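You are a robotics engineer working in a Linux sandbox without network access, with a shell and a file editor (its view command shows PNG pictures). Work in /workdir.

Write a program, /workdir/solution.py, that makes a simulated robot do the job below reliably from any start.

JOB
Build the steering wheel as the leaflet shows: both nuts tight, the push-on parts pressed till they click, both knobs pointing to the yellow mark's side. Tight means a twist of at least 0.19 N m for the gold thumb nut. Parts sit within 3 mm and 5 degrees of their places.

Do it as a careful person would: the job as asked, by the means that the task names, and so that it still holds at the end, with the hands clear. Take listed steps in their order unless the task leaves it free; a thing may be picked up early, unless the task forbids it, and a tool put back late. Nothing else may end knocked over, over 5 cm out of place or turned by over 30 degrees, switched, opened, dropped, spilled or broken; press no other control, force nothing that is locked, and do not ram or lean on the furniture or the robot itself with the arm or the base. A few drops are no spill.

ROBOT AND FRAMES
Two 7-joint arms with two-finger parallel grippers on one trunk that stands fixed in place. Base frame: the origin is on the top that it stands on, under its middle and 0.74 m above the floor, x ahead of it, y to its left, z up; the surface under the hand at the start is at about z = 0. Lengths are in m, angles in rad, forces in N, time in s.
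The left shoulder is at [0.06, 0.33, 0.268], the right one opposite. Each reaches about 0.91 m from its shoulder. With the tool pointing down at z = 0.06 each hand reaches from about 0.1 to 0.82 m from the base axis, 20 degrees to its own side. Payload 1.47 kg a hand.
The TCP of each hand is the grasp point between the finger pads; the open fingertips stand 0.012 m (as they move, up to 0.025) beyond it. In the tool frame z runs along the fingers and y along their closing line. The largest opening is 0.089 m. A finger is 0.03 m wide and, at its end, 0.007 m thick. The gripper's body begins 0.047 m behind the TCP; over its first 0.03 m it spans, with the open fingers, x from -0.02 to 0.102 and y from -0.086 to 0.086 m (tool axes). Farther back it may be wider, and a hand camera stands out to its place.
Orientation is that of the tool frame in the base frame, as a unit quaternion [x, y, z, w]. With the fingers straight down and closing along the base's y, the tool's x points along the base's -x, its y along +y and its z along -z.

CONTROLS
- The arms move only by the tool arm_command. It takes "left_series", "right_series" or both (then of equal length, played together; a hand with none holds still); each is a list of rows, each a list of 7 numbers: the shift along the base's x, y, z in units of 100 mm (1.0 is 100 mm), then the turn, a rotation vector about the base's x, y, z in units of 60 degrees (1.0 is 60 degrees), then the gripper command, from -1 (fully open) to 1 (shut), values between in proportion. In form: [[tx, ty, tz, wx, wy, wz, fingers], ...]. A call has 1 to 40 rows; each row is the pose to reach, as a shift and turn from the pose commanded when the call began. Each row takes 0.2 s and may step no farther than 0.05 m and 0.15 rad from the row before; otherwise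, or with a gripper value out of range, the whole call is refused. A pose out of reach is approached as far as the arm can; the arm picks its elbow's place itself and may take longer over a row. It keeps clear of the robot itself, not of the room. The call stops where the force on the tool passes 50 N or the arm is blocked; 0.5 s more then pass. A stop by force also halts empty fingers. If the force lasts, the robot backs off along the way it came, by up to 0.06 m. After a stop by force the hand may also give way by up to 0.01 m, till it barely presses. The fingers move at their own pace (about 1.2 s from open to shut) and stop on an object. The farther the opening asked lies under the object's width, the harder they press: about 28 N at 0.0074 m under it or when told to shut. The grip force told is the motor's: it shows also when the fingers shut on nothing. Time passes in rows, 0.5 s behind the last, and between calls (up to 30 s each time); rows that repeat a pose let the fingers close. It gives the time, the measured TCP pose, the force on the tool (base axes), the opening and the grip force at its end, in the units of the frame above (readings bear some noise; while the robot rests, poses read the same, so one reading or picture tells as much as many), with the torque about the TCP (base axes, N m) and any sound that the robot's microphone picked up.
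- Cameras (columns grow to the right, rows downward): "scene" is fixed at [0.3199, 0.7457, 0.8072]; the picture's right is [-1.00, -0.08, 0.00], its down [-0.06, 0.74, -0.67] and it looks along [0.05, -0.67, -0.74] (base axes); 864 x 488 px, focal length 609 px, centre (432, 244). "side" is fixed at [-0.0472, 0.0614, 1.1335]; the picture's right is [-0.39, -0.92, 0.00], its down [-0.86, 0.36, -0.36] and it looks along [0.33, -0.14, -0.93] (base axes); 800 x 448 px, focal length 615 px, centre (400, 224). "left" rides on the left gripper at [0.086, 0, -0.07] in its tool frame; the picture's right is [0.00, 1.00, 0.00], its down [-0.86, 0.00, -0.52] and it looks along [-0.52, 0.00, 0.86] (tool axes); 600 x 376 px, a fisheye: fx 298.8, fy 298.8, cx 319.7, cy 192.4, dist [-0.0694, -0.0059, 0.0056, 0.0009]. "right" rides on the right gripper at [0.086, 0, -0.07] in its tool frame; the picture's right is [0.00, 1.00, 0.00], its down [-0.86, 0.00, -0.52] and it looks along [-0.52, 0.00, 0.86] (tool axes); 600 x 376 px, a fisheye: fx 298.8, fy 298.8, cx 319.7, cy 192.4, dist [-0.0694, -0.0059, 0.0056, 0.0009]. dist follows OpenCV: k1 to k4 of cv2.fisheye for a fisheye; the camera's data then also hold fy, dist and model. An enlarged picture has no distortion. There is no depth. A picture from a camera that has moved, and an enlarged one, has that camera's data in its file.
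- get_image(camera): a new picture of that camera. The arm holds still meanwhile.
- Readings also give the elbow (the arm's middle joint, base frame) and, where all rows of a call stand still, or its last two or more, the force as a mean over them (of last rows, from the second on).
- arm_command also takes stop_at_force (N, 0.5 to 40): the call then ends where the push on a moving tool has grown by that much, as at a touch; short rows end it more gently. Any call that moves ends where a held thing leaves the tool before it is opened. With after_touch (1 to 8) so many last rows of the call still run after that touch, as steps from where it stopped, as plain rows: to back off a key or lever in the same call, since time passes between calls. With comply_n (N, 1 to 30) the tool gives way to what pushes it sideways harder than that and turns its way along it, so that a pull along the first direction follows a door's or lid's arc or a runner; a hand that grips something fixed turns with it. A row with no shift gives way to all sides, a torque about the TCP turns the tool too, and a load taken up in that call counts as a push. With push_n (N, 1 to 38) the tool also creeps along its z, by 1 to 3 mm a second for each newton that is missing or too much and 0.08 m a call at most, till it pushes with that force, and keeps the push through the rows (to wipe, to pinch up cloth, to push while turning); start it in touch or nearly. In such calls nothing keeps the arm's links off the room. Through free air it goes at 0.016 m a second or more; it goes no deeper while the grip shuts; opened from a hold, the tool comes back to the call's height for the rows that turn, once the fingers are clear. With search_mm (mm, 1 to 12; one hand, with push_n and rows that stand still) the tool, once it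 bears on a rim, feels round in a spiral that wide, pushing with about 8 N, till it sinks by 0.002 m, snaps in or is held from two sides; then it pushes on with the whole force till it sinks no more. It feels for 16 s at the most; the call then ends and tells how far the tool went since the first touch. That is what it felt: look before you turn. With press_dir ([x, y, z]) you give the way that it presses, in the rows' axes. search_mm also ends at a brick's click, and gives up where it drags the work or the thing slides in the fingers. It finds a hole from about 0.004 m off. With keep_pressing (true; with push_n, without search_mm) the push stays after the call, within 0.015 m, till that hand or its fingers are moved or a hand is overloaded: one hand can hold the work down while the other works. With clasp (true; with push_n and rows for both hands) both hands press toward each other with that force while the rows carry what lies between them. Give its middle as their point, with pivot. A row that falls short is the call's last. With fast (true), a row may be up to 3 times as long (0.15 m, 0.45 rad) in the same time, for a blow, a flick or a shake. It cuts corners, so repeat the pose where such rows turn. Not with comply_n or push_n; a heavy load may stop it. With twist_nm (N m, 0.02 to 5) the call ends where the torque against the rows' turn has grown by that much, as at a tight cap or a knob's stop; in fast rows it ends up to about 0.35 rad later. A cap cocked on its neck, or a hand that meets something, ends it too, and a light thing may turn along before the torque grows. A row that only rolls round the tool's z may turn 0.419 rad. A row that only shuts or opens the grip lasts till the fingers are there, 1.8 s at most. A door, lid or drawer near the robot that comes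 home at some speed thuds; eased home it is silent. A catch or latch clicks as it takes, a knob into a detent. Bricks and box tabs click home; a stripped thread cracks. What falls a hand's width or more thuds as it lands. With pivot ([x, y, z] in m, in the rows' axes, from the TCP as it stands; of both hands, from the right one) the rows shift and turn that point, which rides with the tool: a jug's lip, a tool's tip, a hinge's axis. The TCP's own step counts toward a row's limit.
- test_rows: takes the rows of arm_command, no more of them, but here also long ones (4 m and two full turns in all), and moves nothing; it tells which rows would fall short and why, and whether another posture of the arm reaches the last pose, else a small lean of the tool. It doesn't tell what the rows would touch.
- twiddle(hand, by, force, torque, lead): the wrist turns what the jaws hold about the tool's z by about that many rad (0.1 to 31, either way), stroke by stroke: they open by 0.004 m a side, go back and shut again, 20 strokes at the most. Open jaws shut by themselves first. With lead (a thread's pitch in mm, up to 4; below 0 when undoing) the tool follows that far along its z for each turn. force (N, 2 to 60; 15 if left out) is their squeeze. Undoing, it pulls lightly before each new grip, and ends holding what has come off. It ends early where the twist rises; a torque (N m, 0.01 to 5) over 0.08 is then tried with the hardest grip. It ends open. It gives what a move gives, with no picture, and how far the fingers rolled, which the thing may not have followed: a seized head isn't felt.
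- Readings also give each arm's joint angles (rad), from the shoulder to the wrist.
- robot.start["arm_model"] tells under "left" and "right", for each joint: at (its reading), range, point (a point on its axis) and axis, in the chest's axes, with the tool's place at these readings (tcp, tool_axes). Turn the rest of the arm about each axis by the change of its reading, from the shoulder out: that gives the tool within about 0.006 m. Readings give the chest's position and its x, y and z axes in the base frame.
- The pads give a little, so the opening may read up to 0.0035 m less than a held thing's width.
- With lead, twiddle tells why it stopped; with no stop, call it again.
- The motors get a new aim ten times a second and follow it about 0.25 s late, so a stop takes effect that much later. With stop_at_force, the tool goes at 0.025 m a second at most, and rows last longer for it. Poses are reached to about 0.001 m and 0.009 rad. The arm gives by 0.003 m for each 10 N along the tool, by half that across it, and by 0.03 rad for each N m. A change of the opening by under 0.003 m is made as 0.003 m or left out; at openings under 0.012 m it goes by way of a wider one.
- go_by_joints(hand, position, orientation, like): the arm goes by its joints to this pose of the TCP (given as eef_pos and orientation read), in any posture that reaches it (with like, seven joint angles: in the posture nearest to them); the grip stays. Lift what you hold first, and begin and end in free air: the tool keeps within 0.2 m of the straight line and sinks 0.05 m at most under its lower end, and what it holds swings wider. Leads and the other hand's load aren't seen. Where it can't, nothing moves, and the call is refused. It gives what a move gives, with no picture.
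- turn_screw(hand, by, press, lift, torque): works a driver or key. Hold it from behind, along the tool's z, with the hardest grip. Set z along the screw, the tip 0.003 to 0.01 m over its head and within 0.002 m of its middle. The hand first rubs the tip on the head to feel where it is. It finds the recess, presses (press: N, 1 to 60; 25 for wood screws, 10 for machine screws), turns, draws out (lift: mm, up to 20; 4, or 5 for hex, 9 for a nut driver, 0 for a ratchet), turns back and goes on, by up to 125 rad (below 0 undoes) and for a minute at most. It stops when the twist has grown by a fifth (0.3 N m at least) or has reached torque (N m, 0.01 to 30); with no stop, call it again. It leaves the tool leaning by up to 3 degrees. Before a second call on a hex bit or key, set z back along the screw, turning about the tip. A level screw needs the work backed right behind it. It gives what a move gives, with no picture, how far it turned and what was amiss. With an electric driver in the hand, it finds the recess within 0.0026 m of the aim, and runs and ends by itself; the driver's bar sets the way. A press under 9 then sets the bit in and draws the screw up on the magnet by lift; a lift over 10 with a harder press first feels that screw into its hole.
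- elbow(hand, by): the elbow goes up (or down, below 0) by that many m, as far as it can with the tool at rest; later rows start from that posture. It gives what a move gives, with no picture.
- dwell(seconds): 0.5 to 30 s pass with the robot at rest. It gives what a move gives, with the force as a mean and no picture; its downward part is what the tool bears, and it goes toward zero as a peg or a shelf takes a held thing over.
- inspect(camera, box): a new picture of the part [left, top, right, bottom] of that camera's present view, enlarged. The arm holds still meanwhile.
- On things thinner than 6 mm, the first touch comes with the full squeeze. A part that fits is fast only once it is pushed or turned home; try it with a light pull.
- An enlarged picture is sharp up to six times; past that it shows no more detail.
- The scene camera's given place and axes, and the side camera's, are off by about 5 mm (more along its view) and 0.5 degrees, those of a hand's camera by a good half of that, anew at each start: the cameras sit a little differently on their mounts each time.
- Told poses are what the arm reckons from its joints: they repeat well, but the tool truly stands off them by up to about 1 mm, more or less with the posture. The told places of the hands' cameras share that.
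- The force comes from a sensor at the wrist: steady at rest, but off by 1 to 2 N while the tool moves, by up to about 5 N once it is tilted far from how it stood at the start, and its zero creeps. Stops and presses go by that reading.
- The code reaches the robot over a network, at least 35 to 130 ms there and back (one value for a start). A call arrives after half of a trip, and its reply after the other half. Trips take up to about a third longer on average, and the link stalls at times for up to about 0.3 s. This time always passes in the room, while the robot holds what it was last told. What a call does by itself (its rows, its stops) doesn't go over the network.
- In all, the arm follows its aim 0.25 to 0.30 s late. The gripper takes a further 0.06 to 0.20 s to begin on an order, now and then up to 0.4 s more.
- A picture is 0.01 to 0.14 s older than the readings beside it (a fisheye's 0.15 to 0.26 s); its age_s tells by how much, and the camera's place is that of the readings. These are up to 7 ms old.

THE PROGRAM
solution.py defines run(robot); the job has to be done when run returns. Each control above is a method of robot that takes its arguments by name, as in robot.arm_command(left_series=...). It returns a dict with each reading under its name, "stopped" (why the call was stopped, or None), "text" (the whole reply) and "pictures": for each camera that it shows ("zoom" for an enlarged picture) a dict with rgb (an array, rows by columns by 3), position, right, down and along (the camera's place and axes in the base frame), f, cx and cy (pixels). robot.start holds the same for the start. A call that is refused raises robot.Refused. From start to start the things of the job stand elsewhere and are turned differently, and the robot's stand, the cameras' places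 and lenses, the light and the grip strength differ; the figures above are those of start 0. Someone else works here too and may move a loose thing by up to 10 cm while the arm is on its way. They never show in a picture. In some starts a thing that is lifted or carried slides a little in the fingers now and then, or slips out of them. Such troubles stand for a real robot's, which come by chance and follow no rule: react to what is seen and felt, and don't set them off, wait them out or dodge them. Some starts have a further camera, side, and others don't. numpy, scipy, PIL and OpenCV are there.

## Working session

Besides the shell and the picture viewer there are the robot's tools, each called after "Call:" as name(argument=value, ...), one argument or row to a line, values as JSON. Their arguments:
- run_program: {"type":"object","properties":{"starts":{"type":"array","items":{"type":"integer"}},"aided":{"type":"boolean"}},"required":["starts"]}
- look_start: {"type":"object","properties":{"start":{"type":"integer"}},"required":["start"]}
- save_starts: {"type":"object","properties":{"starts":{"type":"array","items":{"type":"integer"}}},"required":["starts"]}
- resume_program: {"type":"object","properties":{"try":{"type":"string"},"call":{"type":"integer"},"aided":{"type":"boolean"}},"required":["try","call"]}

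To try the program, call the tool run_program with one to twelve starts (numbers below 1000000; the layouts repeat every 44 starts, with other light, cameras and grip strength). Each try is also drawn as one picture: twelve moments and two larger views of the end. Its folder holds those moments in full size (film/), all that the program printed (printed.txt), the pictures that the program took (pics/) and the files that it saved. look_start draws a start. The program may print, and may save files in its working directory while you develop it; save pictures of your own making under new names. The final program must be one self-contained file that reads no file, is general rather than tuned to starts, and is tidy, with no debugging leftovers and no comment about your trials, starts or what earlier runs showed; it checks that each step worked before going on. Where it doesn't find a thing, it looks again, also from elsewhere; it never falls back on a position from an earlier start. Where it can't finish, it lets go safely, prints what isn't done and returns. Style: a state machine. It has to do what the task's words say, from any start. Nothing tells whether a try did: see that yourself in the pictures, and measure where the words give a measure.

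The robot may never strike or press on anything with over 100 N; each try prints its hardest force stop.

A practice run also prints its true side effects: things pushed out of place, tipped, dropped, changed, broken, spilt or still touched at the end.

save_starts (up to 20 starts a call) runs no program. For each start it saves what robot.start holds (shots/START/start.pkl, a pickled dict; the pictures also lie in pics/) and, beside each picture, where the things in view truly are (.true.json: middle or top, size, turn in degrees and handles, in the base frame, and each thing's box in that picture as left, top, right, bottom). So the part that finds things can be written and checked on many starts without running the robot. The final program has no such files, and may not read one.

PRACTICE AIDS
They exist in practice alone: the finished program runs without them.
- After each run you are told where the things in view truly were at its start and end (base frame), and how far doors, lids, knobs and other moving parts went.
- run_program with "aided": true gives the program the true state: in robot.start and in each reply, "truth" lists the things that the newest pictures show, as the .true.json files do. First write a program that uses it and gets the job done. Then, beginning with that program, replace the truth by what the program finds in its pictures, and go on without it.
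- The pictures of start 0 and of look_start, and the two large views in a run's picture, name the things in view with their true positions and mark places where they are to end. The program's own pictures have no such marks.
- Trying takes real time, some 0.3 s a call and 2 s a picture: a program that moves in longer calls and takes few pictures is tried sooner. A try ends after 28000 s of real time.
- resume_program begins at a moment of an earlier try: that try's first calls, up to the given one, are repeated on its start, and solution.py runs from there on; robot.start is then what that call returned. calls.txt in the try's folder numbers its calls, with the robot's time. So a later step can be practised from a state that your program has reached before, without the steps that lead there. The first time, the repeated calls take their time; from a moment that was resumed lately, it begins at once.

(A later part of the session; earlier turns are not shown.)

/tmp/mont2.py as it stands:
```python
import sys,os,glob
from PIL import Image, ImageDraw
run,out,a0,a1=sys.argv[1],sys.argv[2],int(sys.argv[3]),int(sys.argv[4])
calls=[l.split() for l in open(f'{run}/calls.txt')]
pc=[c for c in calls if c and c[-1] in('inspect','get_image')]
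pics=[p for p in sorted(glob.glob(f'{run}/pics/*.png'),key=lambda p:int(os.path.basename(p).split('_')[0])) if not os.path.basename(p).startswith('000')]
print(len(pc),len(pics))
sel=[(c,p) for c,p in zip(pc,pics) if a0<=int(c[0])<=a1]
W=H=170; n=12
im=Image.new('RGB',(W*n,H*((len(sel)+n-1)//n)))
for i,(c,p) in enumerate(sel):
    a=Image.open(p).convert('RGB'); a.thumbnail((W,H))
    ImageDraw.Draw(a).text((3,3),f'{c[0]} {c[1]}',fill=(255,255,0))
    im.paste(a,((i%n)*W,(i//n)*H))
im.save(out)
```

Call:
run_program(
  starts=[123,132,133,136,139,142,145,148,151,154,157,160],
)

```text
start 123: the program ran to its end; ended at 1151 s after 618 calls; force stops 0; side effects: none; picture: runs/044_start123/film.png
truly, at the start (base frame, m): green circuit board middle [0.393, 0.343, 0.006], turned -10.0 degrees; aluminium face plate middle [0.436, -0.219, 0.008], turned -98.0 degrees; dash display middle [0.211, 0.191, 0.01], turned 91.0 degrees; shift light bar middle [0.238, 0.351, 0.006], turned -107.0 degrees; gold thumb nut middle [0.278, 0.007, 0.008], turned 98.0 degrees; gold thumb nut middle [0.117, -0.097, 0.008], turned -31.0 degrees; orange knob middle [0.446, -0.38, 0.009], turned 116.0 degrees; purple knob middle [0.248, 0.503, 0.009], turned 19.0 degrees; red button cap middle [0.253, -0.058, 0.007], turned 24.0 degrees; yellow button cap middle [0.313, -0.382, 0.007], turned -44.0 degrees; green button cap middle [0.495, 0.065, 0.007], turned 123.0 degrees; blue button cap middle [0.267, -0.209, 0.007], turned -5.0 degrees; red hand grip middle [0.507, 0.161, 0.01], turned -152.0 degrees; red hand grip middle [0.562, -0.312, 0.01], turned 26.0 degrees; carbon wheel plate middle [0.381, 0.08, 0.044], turned -90.0 degrees; leaflet middle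 [0.675, 0.146, 0.133], turned -91.0 degrees
truly, at the end (base frame, m): green circuit board middle [0.377, 0.081, 0.056], turned -90.0 degrees; aluminium face plate middle [0.377, 0.08, 0.074], turned -90.0 degrees; dash display middle [0.389, 0.081, 0.062], turned -90.0 degrees; shift light bar middle [0.421, 0.081, 0.062], turned -90.0 degrees; gold thumb nut middle [0.338, 0.014, 0.077], turned 132.0 degrees; gold thumb nut middle [0.338, 0.146, 0.076], turned -23.0 degrees; orange knob middle [0.345, 0.116, 0.08], turned -90.0 degrees; purple knob middle [0.344, 0.046, 0.08], turned -91.0 degrees; red button cap middle [0.414, 0.138, 0.078], turned 92.0 degrees; yellow button cap middle [0.378, 0.138, 0.078], turned -46.0 degrees; green button cap middle [0.413, 0.022, 0.078], turned 123.0 degrees; blue button cap middle [0.377, 0.022, 0.078], turned 58.0 degrees; red hand grip middle [0.378, 0.198, 0.056], turned -90.0 degrees; red hand grip middle [0.378, -0.038, 0.056], turned 90.0 degrees
The steering wheel is built.

start 132: the program ran to its end; ended at 1109 s after 616 calls; force stops 0; side effects: none; picture: runs/044_start132/film.png
truly, at the start (base frame, m): green circuit board middle [0.412, 0.314, 0.006], turned 72.0 degrees; aluminium face plate middle [0.402, -0.335, 0.008], turned -35.0 degrees; dash display middle [0.185, 0.231, 0.01], turned 9.0 degrees; shift light bar middle [0.482, -0.043, 0.006], turned 89.0 degrees; gold thumb nut middle [0.298, 0.093, 0.008], turned 76.0 degrees; gold thumb nut middle [0.24, -0.334, 0.008], turned 11.0 degrees; orange knob middle [0.21, -0.484, 0.009], turned -69.0 degrees; purple knob middle [0.215, 0.16, 0.009], turned -30.0 degrees; red button cap middle [0.164, -0.377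, 0.007], turned 44.0 degrees; yellow button cap middle [0.375, -0.485, 0.007], turned 113.0 degrees; green button cap middle [0.271, -0.129, 0.007], turned 101.0 degrees; blue button cap middle [0.232, -0.116, 0.007], turned -101.0 degrees; red hand grip middle [0.57, 0.221, 0.01], turned 123.0 degrees; red hand grip middle [0.593, -0.371, 0.01], turned 0.0 degrees; carbon wheel plate middle [0.381, -0.07, 0.044], turned -90.0 degrees; leaflet middle [0.653, -0.073, 0.133], turned -89.0 degrees
truly, at the end (base frame, m): green circuit board middle [0.378, -0.07, 0.056], turned -90.0 degrees; aluminium face plate middle [0.377, -0.07, 0.074], turned -90.0 degrees; dash display middle [0.39, -0.07, 0.062], turned -90.0 degrees; shift light bar middle [0.422, -0.07, 0.062], turned -90.0 degrees; gold thumb nut middle [0.338, -0.004, 0.076], turned 49.0 degrees; gold thumb nut middle [0.337, -0.136, 0.076], turned 4.0 degrees; orange knob middle [0.344, -0.035, 0.08], turned -90.0 degrees; purple knob middle [0.344, -0.105, 0.08], turned -91.0 degrees; red button cap middle [0.413, -0.013, 0.078], turned 45.0 degrees; yellow button cap middle [0.377, -0.012, 0.078], turned -111.0 degrees; green button cap middle [0.413, -0.129, 0.078], turned 85.0 degrees; blue button cap middle [0.377, -0.128, 0.078], turned -103.0 degrees; red hand grip middle [0.379, 0.048, 0.056], turned 90.0 degrees; red hand grip middle [0.377, -0.188, 0.056], turned 90.0 degrees
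The steering wheel is built.

start 133: the program ran to its end; ended at 1085 s after 581 calls; force stops 0; side effects: none; picture: runs/044_start133/film.png
truly, at the start (base frame, m): green circuit board middle [0.227, 0.193, 0.006], turned 68.0 degrees; aluminium face plate middle [0.434, -0.313, 0.008], turned 103.0 degrees; dash display middle [0.455, 0.158, 0.01], turned -78.0 degrees; shift light bar middle [0.366, 0.254, 0.006], turned 172.0 degrees; gold thumb nut middle [0.364, 0.188, 0.008], turned -109.0 degrees; gold thumb nut middle [0.254, -0.176, 0.008], turned 161.0 degrees; orange knob middle [0.172, -0.263, 0.009], turned -6.0 degrees; purple knob middle [0.492, -0.007, 0.009], turned 22.0 degrees; red button cap middle [0.304, -0.237, 0.007], turned 123.0 degrees; yellow button cap middle [0.452, -0.465, 0.007], turned -147.0 degrees; green button cap middle [0.16, -0.144, 0.007], turned -32.0 degrees; blue button cap middle [0.312, -0.326, 0.007], turned 138.0 degrees; red hand grip middle [0.589, 0.355, 0.01], turned 149.0 degrees; red hand grip middle [0.569, -0.38, 0.01], turned 38.0 degrees; carbon wheel plate middle [0.381, -0.07, 0.044], turned -90.0 degrees; leaflet middle [0.67, -0.061, 0.133], turned -90.0 degrees
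truly, at the end (base frame, m): green circuit board middle [0.379, -0.07, 0.056], turned -91.0 degrees; aluminium face plate middle [0.378, -0.07, 0.074], turned -91.0 degrees; dash display middle [0.391, -0.07, 0.062], turned -91.0 degrees; shift light bar middle [0.423, -0.071, 0.062], turned 89.0 degrees; gold thumb nut middle [0.339, -0.003, 0.076], turned -163.0 degrees; gold thumb nut middle [0.337, -0.135, 0.076], turned 161.0 degrees; orange knob middle [0.346, -0.034, 0.08], turned -91.0 degrees; purple knob middle [0.344, -0.104, 0.08], turned -91.0 degrees; red button cap middle [0.415, -0.013, 0.078], turned 107.0 degrees; yellow button cap middle [0.379, -0.012, 0.078], turned -27.0 degrees; green button cap middle [0.413, -0.129, 0.078], turned -33.0 degrees; blue button cap middle [0.377, -0.128, 0.078], turned -164.0 degrees; red hand grip middle [0.38, 0.048, 0.056], turned 89.0 degrees; red hand grip middle [0.376, -0.188, 0.056], turned 89.0 degrees
The steering wheel is built.

start 136: the program ran to its end; ended at 802 s after 639 calls; force stops 0; side effects: none; picture: runs/044_start136/film.png
truly, at the start (base frame, m): green circuit board middle [0.231, 0.288, 0.006], turned 1.0 degrees; aluminium face plate middle [0.417, -0.524, 0.008], turned 152.0 degrees; dash display middle [0.404, 0.177, 0.01], turned -132.0 degrees; shift light bar middle [0.266, 0.153, 0.006], turned -166.0 degrees; gold thumb nut middle [0.139, -0.253, 0.008], turned 95.0 degrees; gold thumb nut middle [0.267, -0.314, 0.008], turned 66.0 degrees; orange knob middle [0.67, -0.416, 0.009], turned -110.0 degrees; purple knob middle [0.53, 0.342, 0.009], turned 23.0 degrees; red button cap middle [0.234, -0.174, 0.007], turned 77.0 degrees;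 yellow button cap middle [0.229, -0.136, 0.007], turned -109.0 degrees; green button cap middle [0.49, -0.186, 0.007], turned -11.0 degrees; blue button cap middle [0.484, -0.318, 0.007], turned 23.0 degrees; red hand grip middle [0.376, 0.432, 0.01], turned 78.0 degrees; red hand grip middle [0.433, -0.256, 0.01], turned 78.0 degrees; carbon wheel plate middle [0.331, -0.07, 0.044], turned -90.0 degrees; leaflet middle [0.633, -0.054, 0.133], turned -89.0 degrees
truly, at the end (base frame, m): green circuit board middle [0.1, 0.15, 0.006], turned -57.0 degrees; aluminium face plate middle [0.417, -0.524, 0.008], turned 152.0 degrees; dash display middle [0.404, 0.177, 0.01], turned -132.0 degrees; shift light bar middle [0.266, 0.153, 0.006], turned -166.0 degrees; gold thumb nut middle [0.139, -0.253, 0.008], turned 95.0 degrees; gold thumb nut middle [0.267, -0.314, 0.008], turned 66.0 degrees; orange knob middle [0.67, -0.416, 0.009], turned -110.0 degrees; purple knob middle [0.53, 0.342, 0.009], turned 23.0 degrees; red button cap middle [0.234, -0.174, 0.007], turned 77.0 degrees; yellow button cap middle [0.229, -0.136, 0.007], turned -109.0 degrees; green button cap middle [0.49, -0.186, 0.007], turned -11.0 degrees; blue button cap middle [0.484, -0.318, 0.007], turned 23.0 degrees; red hand grip middle [0.376, 0.432, 0.01], turned 78.0 degrees; red hand grip middle [0.433, -0.256, 0.01], turned 78.0 degrees
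Not mounted: circuit board, light bar, display, face plate, thumb nut, thumb nut, orange knob, purple knob, red cap, yellow cap, green cap, blue cap, hand grip, hand grip

start 139: the program ran to its end; ended at 1140 s after 660 calls; force stops 0; side effects: none; picture: runs/044_start139/film.png
truly, at the start (base frame, m): green circuit board middle [0.257, 0.125, 0.006], turned 136.0 degrees; aluminium face plate middle [0.618, -0.272, 0.008], turned -110.0 degrees; dash display middle [0.448, -0.003, 0.01], turned -114.0 degrees; shift light bar middle [0.321, 0.238, 0.006], turned -145.0 degrees; gold thumb nut middle [0.243, 0.019, 0.008], turned -86.0 degrees; gold thumb nut middle [0.265, -0.213, 0.008], turned 76.0 degrees; orange knob middle [0.837, -0.191, 0.009], turned 142.0 degrees; purple knob middle [0.123, -0.048, 0.009], turned -114.0 degrees; red button cap middle [0.487, -0.564, 0.007], turned -135.0 degrees; yellow button cap middle [0.209, -0.122, 0.007], turned 2.0 degrees; green button cap middle [0.384, -0.325, 0.007], turned -51.0 degrees; blue button cap middle [0.346, -0.417, 0.007], turned -176.0 degrees; red hand grip middle [0.073, 0.184, 0.01], turned 100.0 degrees; red hand grip middle [0.755, -0.455, 0.01], turned 49.0 degrees; leaflet middle [0.575, 0.108, 0.133], turned -46.0 degrees; carbon wheel plate middle [0.39, -0.133, 0.044], turned -45.0 degrees
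truly, at the end (base frame, m): green circuit board middle [0.388, -0.135, 0.056], turned -47.0 degrees; aluminium face plate middle [0.388, -0.136, 0.074], turned -46.0 degrees; dash display middle [0.397, -0.127, 0.062], turned -46.0 degrees; shift light bar middle [0.42, -0.105, 0.062], turned -46.0 degrees; gold thumb nut middle [0.404, -0.211, 0.077], turned -106.0 degrees; gold thumb nut middle [0.313, -0.116, 0.076], turned 90.0 degrees; orange knob middle [0.34, -0.133, 0.08], turned -47.0 degrees; purple knob middle [0.389, -0.184, 0.08], turned -47.0 degrees; red button cap middle [0.375, -0.069, 0.078], turned -60.0 degrees; yellow button cap middle [0.348, -0.094, 0.078], turned -26.0 degrees; green button cap middle [0.454, -0.153, 0.078], turned -35.0 degrees; blue button cap middle [0.428, -0.178, 0.078], turned -163.0 degrees; red hand grip middle [0.306, -0.05, 0.056], turned 134.0 degrees; red hand grip middle [0.469, -0.221, 0.056], turned 134.0 degrees
The steering wheel is built.

start 142: the program ran to its end; ended at 1234 s after 492 calls; force stops 0; side effects: none; picture: runs/044_start142/film.png
truly, at the start (base frame, m): green circuit board middle [0.656, 0.437, 0.006], turned -121.0 degrees; aluminium face plate middle [0.416, -0.231, 0.008], turned 5.0 degrees; dash display middle [0.127, 0.221, 0.01], turned 106.0 degrees; shift light bar middle [0.309, 0.146, 0.006], turned -10.0 degrees; gold thumb nut middle [0.296, -0.186, 0.008], turned 177.0 degrees; gold thumb nut middle [0.538, 0.086, 0.008], turned -88.0 degrees; orange knob middle [0.26, -0.454, 0.009], turned -41.0 degrees; purple knob middle [0.53, 0.376, 0.009], turned -6.0 degrees; red button cap middle [0.665, -0.272, 0.007], turned -1.0 degrees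; yellow button cap middle [0.253, -0.11, 0.007], turned -159.0 degrees; green button cap middle [0.202, -0.257, 0.007], turned -83.0 degrees; blue button cap middle [0.426, -0.47, 0.007], turned 150.0 degrees; red hand grip middle [0.456, 0.305, 0.01], turned -86.0 degrees; red hand grip middle [0.462, -0.352, 0.01], turned 77.0 degrees; carbon wheel plate middle [0.381, -0.02, 0.044], turned -90.0 degrees; leaflet middle [0.672, -0.017, 0.133], turned -91.0 degrees
truly, at the end (base frame, m): green circuit board middle [0.378, -0.02, 0.056], turned -90.0 degrees; aluminium face plate middle [0.41, -0.219, 0.008], turned 15.0 degrees; dash display middle [0.127, 0.221, 0.01], turned 106.0 degrees; shift light bar middle [0.269, 0.09, 0.01], turned -8.0 degrees; gold thumb nut middle [0.296, -0.186, 0.008], turned 177.0 degrees; gold thumb nut middle [0.538, 0.086, 0.008], turned -88.0 degrees; orange knob middle [0.26, -0.454, 0.009], turned -41.0 degrees; purple knob middle [0.53, 0.376, 0.009], turned -6.0 degrees; red button cap middle [0.665, -0.272, 0.007], turned -1.0 degrees; yellow button cap middle [0.253, -0.11, 0.007], turned -159.0 degrees; green button cap middle [0.202, -0.257, 0.007], turned -83.0 degrees; blue button cap middle [0.426, -0.47, 0.007], turned 150.0 degrees; red hand grip middle [0.456, 0.305, 0.01], turned -86.0 degrees; red hand grip middle [0.462, -0.352, 0.01], turned 77.0 degrees
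Not mounted: light bar, display, face plate, thumb nut, thumb nut, orange knob, purple knob, red cap, yellow cap, green cap, blue cap, hand grip, hand grip

start 145: the program ran to its end; ended at 1119 s after 601 calls; force stops 0; side effects: none; picture: runs/044_start145/film.png
truly, at the start (base frame, m): green circuit board middle [0.366, 0.367, 0.006], turned 125.0 degrees; aluminium face plate middle [0.164, -0.15, 0.008], turned -167.0 degrees; dash display middle [0.1, 0.123, 0.01], turned 97.0 degrees; shift light bar middle [0.221, 0.498, 0.006], turned -74.0 degrees; gold thumb nut middle [0.245, 0.001, 0.008], turned -97.0 degrees; gold thumb nut middle [0.404, -0.179, 0.008], turned -110.0 degrees; orange knob middle [0.503, -0.076, 0.009], turned 72.0 degrees; purple knob middle [0.469, 0.59, 0.009], turned -170.0 degrees; red button cap middle [0.373, -0.116, 0.007], turned 158.0 degrees; yellow button cap middle [0.492, 0.168, 0.007], turned 69.0 degrees; green button cap middle [0.511, 0.121, 0.007], turned 158.0 degrees; blue button cap middle [0.442, -0.132, 0.007], turned -54.0 degrees; red hand grip middle [0.58, 0.376, 0.01], turned 46.0 degrees; red hand grip middle [0.433, -0.231, 0.01], turned -92.0 degrees; carbon wheel plate middle [0.382, 0.08, 0.044], turned -90.0 degrees; leaflet middle [0.658, 0.052, 0.133], turned -86.0 degrees
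truly, at the end (base frame, m): green circuit board middle [0.377, 0.081, 0.056], turned -91.0 degrees; aluminium face plate middle [0.377, 0.08, 0.074], turned -92.0 degrees; dash display middle [0.389, 0.08, 0.062], turned -91.0 degrees; shift light bar middle [0.421, 0.08, 0.062], turned 89.0 degrees; gold thumb nut middle [0.336, 0.015, 0.076], turned -95.0 degrees; gold thumb nut middle [0.34, 0.147, 0.076], turned -144.0 degrees; orange knob middle [0.345, 0.116, 0.08], turned -91.0 degrees; purple knob middle [0.343, 0.046, 0.08], turned -91.0 degrees; red button cap middle [0.415, 0.137, 0.078], turned 128.0 degrees; yellow button cap middle [0.379, 0.138, 0.078], turned 81.0 degrees; green button cap middle [0.412, 0.021, 0.078], turned 156.0 degrees; blue button cap middle [0.376, 0.022, 0.078], turned -40.0 degrees; red hand grip middle [0.381, 0.198, 0.056], turned 88.0 degrees; red hand grip middle [0.375, -0.038, 0.056], turned -92.0 degrees
The steering wheel is built.

start 148: the program ran to its end; ended at 1150 s after 653 calls; force stops 0; side effects: none; picture: runs/044_start148/film.png
truly, at the start (base frame, m): green circuit board middle [0.336, 0.245, 0.006], turned -88.0 degrees; aluminium face plate middle [0.437, -0.448, 0.008], turned -82.0 degrees; dash display middle [0.487, 0.301, 0.01], turned 24.0 degrees; shift light bar middle [0.174, -0.019, 0.006], turned 19.0 degrees; gold thumb nut middle [0.534, 0.024, 0.008], turned 5.0 degrees; gold thumb nut middle [0.187, 0.199, 0.008], turned -85.0 degrees; orange knob middle [0.217, -0.277, 0.009], turned -120.0 degrees; purple knob middle [0.53, 0.138, 0.009], turned -176.0 degrees; red button cap middle [0.331, -0.477, 0.007], turned -76.0 degrees; yellow button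 cap middle [0.535, -0.124, 0.007], turned 112.0 degrees; green button cap middle [0.316, -0.395, 0.007], turned -150.0 degrees; blue button cap middle [0.696, -0.328, 0.007], turned 142.0 degrees; red hand grip middle [0.433, 0.156, 0.01], turned 167.0 degrees; red hand grip middle [0.487, -0.205, 0.01], turned 180.0 degrees; carbon wheel plate middle [0.381, -0.07, 0.044], turned -90.0 degrees; leaflet middle [0.685, -0.07, 0.133], turned -90.0 degrees
truly, at the end (base frame, m): green circuit board middle [0.378, -0.07, 0.056], turned -93.0 degrees; aluminium face plate middle [0.379, -0.07, 0.074], turned -93.0 degrees; dash display middle [0.39, -0.07, 0.062], turned -93.0 degrees; shift light bar middle [0.422, -0.072, 0.062], turned -93.0 degrees; gold thumb nut middle [0.341, -0.002, 0.076], turned -37.0 degrees; gold thumb nut middle [0.335, -0.134, 0.077], turned -106.0 degrees; orange knob middle [0.347, -0.033, 0.08], turned -92.0 degrees; purple knob middle [0.344, -0.103, 0.08], turned -93.0 degrees; red button cap middle [0.417, -0.013, 0.078], turned -63.0 degrees; yellow button cap middle [0.381, -0.012, 0.078], turned 153.0 degrees; green button cap middle [0.412, -0.129, 0.078], turned -136.0 degrees; blue button cap middle [0.376, -0.128, 0.078], turned 155.0 degrees; red hand grip middle [0.383, 0.048, 0.056], turned 87.0 degrees; red hand grip middle [0.373, -0.188, 0.056], turned -93.0 degrees
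The steering wheel is built.

start 151: the program ran to its end; ended at 1194 s after 631 calls; force stops 0; side effects: none; picture: runs/044_start151/film.png
truly, at the start (base frame, m): green circuit board middle [0.479, 0.453, 0.006], turned 44.0 degrees; aluminium face plate middle [0.42, -0.395, 0.008], turned -14.0 degrees; dash display middle [0.248, -0.021, 0.01], turned -27.0 degrees; shift light bar middle [0.163, 0.282, 0.006], turned -117.0 degrees; gold thumb nut middle [0.196, 0.161, 0.008], turned 9.0 degrees; gold thumb nut middle [0.181, -0.204, 0.008], turned -170.0 degrees; orange knob middle [0.253, -0.179, 0.009], turned -178.0 degrees; purple knob middle [0.69, 0.163, 0.009], turned -147.0 degrees; red button cap middle [0.441, -0.267, 0.007], turned -2.0 degrees; yellow button cap middle [0.343, -0.211, 0.007], turned -78.0 degrees; green button cap middle [0.479, 0.067, 0.007], turned -104.0 degrees; blue button cap middle [0.64, -0.38, 0.007], turned 11.0 degrees; red hand grip middle [0.356, 0.214, 0.01], turned 107.0 degrees; red hand grip middle [0.445, -0.193, 0.01], turned -90.0 degrees; carbon wheel plate middle [0.381, -0.02, 0.044], turned -90.0 degrees; leaflet middle [0.647, -0.093, 0.133], turned -96.0 degrees
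truly, at the end (base frame, m): green circuit board middle [0.377, -0.02, 0.056], turned -92.0 degrees; aluminium face plate middle [0.377, -0.021, 0.074], turned -92.0 degrees; dash display middle [0.389, -0.02, 0.062], turned -92.0 degrees; shift light bar middle [0.421, -0.022, 0.062], turned 88.0 degrees; gold thumb nut middle [0.341, 0.048, 0.076], turned 21.0 degrees; gold thumb nut middle [0.335, -0.084, 0.077], turned 135.0 degrees; orange knob middle [0.346, 0.016, 0.08], turned -93.0 degrees; purple knob middle [0.343, -0.054, 0.08], turned -93.0 degrees; red button cap middle [0.416, 0.036, 0.078], turned 70.0 degrees; yellow button cap middle [0.38, 0.037, 0.078], turned -34.0 degrees; green button cap middle [0.411, -0.08, 0.078], turned -104.0 degrees; blue button cap middle [0.375, -0.078, 0.078], turned 115.0 degrees; red hand grip middle [0.383, 0.098, 0.056], turned 88.0 degrees; red hand grip middle [0.373, -0.138, 0.056], turned -92.0 degrees
The steering wheel is built.

start 154: the program ran to its end; ended at 1378 s after 694 calls; force stops 0; side effects: none; picture: runs/044_start154/film.png
truly, at the start (base frame, m): green circuit board middle [0.339, 0.351, 0.006], turned -32.0 degrees; aluminium face plate middle [0.528, -0.567, 0.008], turned 45.0 degrees; dash display middle [0.158, 0.012, 0.01], turned 77.0 degrees; shift light bar middle [0.369, 0.168, 0.006], turned 18.0 degrees; gold thumb nut middle [0.507, 0.141, 0.008], turned -3.0 degrees; gold thumb nut middle [0.244, 0.166, 0.008], turned -50.0 degrees; orange knob middle [0.268, -0.366, 0.009], turned -122.0 degrees; purple knob middle [0.58, 0.378, 0.009], turned -62.0 degrees; red button cap middle [0.299, -0.254, 0.007], turned -28.0 degrees; yellow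 button cap middle [0.257, -0.02, 0.007], turned 42.0 degrees; green button cap middle [0.215, -0.122, 0.007], turned -25.0 degrees; blue button cap middle [0.25, -0.467, 0.007], turned -32.0 degrees; red hand grip middle [0.505, -0.025, 0.01], turned 175.0 degrees; red hand grip middle [0.341, -0.37, 0.01], turned 11.0 degrees; carbon wheel plate middle [0.381, -0.07, 0.044], turned -90.0 degrees; leaflet middle [0.647, 0.047, 0.133], turned -88.0 degrees
truly, at the end (base frame, m): green circuit board middle [0.378, -0.07, 0.056], turned -93.0 degrees; aluminium face plate middle [0.379, -0.071, 0.074], turned -92.0 degrees; dash display middle [0.39, -0.07, 0.062], turned -92.0 degrees; shift light bar middle [0.422, -0.072, 0.062], turned -92.0 degrees; gold thumb nut middle [0.335, -0.134, 0.076], turned -3.0 degrees; gold thumb nut middle [0.341, -0.003, 0.076], turned -114.0 degrees; orange knob middle [0.347, -0.034, 0.08], turned -93.0 degrees; purple knob middle [0.344, -0.104, 0.08], turned -93.0 degrees; red button cap middle [0.417, -0.014, 0.078], turned -51.0 degrees; yellow button cap middle [0.381, -0.013, 0.078], turned 40.0 degrees; green button cap middle [0.412, -0.13, 0.078], turned -28.0 degrees; blue button cap middle [0.376, -0.129, 0.078], turned 57.0 degrees; red hand grip middle [0.383, 0.048, 0.056], turned -93.0 degrees; red hand grip middle [0.373, -0.188, 0.056], turned 87.0 degrees
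The steering wheel is built.

start 157: the program ran to its end; ended at 1206 s after 641 calls; force stops 0; side effects: none; picture: runs/044_start157/film.png
truly, at the start (base frame, m): green circuit board middle [0.384, 0.459, 0.006], turned -157.0 degrees; aluminium face plate middle [0.414, -0.289, 0.008], turned 26.0 degrees; dash display middle [0.169, 0.294, 0.01], turned 132.0 degrees; shift light bar middle [0.313, 0.328, 0.006], turned -90.0 degrees; gold thumb nut middle [0.385, 0.225, 0.008], turned -111.0 degrees; gold thumb nut middle [0.277, 0.024, 0.008], turned 75.0 degrees; orange knob middle [0.212, -0.227, 0.009], turned -123.0 degrees; purple knob middle [0.503, 0.211, 0.009], turned 79.0 degrees; red button cap middle [0.259, -0.048, 0.007], turned 155.0 degrees; yellow button cap middle [0.508, 0.034, 0.007], turned 19.0 degrees; green button cap middle [0.424, -0.406, 0.007], turned 161.0 degrees; blue button cap middle [0.187, -0.021, 0.007], turned -114.0 degrees; red hand grip middle [0.657, 0.431, 0.01], turned 90.0 degrees; red hand grip middle [0.623, -0.307, 0.01], turned -165.0 degrees; carbon wheel plate middle [0.382, 0.03, 0.044], turned -90.0 degrees; leaflet middle [0.659, 0.147, 0.133], turned -88.0 degrees
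truly, at the end (base frame, m): green circuit board middle [0.377, 0.029, 0.056], turned -92.0 degrees; aluminium face plate middle [0.378, 0.03, 0.074], turned -92.0 degrees; dash display middle [0.389, 0.029, 0.062], turned -92.0 degrees; shift light bar middle [0.421, 0.028, 0.062], turned 88.0 degrees; gold thumb nut middle [0.34, 0.097, 0.076], turned -165.0 degrees; gold thumb nut middle [0.336, -0.035, 0.077], turned 107.0 degrees; orange knob middle [0.346, 0.066, 0.08], turned -91.0 degrees; purple knob middle [0.344, -0.004, 0.08], turned -92.0 degrees; red button cap middle [0.416, 0.086, 0.078], turned 171.0 degrees; yellow button cap middle [0.38, 0.088, 0.078], turned 2.0 degrees; green button cap middle [0.412, -0.029, 0.078], turned 173.0 degrees; blue button cap middle [0.376, -0.028, 0.078], turned -116.0 degrees; red hand grip middle [0.382, 0.148, 0.056], turned 88.0 degrees; red hand grip middle [0.374, -0.088, 0.056], turned -92.0 degrees
The steering wheel is built.

start 160: the program ran to its end; ended at 1091 s after 608 calls; force stops 0; side effects: none; picture: runs/044_start160/film.png
truly, at the start (base frame, m): green circuit board middle [0.095, 0.156, 0.006], turned -3.0 degrees; aluminium face plate middle [0.401, -0.461, 0.008], turned 180.0 degrees; dash display middle [0.174, 0.031, 0.01], turned -95.0 degrees; shift light bar middle [0.315, 0.287, 0.006], turned 125.0 degrees; gold thumb nut middle [0.15, -0.358, 0.008], turned 99.0 degrees; gold thumb nut middle [0.367, 0.039, 0.008], turned 83.0 degrees; orange knob middle [0.649, -0.439, 0.009], turned -84.0 degrees; purple knob middle [0.416, 0.178, 0.009], turned 70.0 degrees; red button cap middle [0.228, -0.444, 0.007], turned 37.0 degrees; yellow button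 cap middle [0.484, -0.111, 0.007], turned -163.0 degrees; green button cap middle [0.608, -0.475, 0.007], turned -146.0 degrees; blue button cap middle [0.202, -0.202, 0.007], turned 106.0 degrees; red hand grip middle [0.42, 0.29, 0.01], turned -174.0 degrees; red hand grip middle [0.385, -0.625, 0.01], turned -131.0 degrees; carbon wheel plate middle [0.381, -0.17, 0.044], turned -90.0 degrees; leaflet middle [0.669, -0.126, 0.133], turned -92.0 degrees
truly, at the end (base frame, m): green circuit board middle [0.377, -0.17, 0.056], turned -92.0 degrees; aluminium face plate middle [0.378, -0.17, 0.074], turned -93.0 degrees; dash display middle [0.389, -0.17, 0.062], turned -93.0 degrees; shift light bar middle [0.421, -0.171, 0.062], turned 88.0 degrees; gold thumb nut middle [0.335, -0.234, 0.077], turned 95.0 degrees; gold thumb nut middle [0.341, -0.102, 0.077], turned 39.0 degrees; orange knob middle [0.346, -0.134, 0.08], turned -94.0 degrees; purple knob middle [0.343, -0.204, 0.08], turned -92.0 degrees; red button cap middle [0.416, -0.114, 0.078], turned 59.0 degrees; yellow button cap middle [0.38, -0.112, 0.078], turned -164.0 degrees; green button cap middle [0.411, -0.23, 0.078], turned -74.0 degrees; blue button cap middle [0.375, -0.228, 0.078], turned 72.0 degrees; red hand grip middle [0.383, -0.052, 0.056], turned 88.0 degrees; red hand grip middle [0.373, -0.288, 0.056], turned -93.0 degrees
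The steering wheel is built.
```

```bash
cd /workdir; python3 /tmp/mont2.py runs/044_start136 v/m136.png 0 9999; python3 /tmp/mont2.py runs/044_start142 v/m142.png 0 9999; cat runs/044_start136/printed.txt runs/044_start142/printed.txt
```

```text
114 114
251 251
Not mounted: circuit board, light bar, display, face plate, thumb nut, thumb nut, orange knob, purple knob, red cap, yellow cap, green cap, blue cap, hand grip, hand grip
Not mounted: light bar, display, face plate, thumb nut, thumb nut, orange knob, purple knob, red cap, yellow cap, green cap, blue cap, hand grip, hand grip
```

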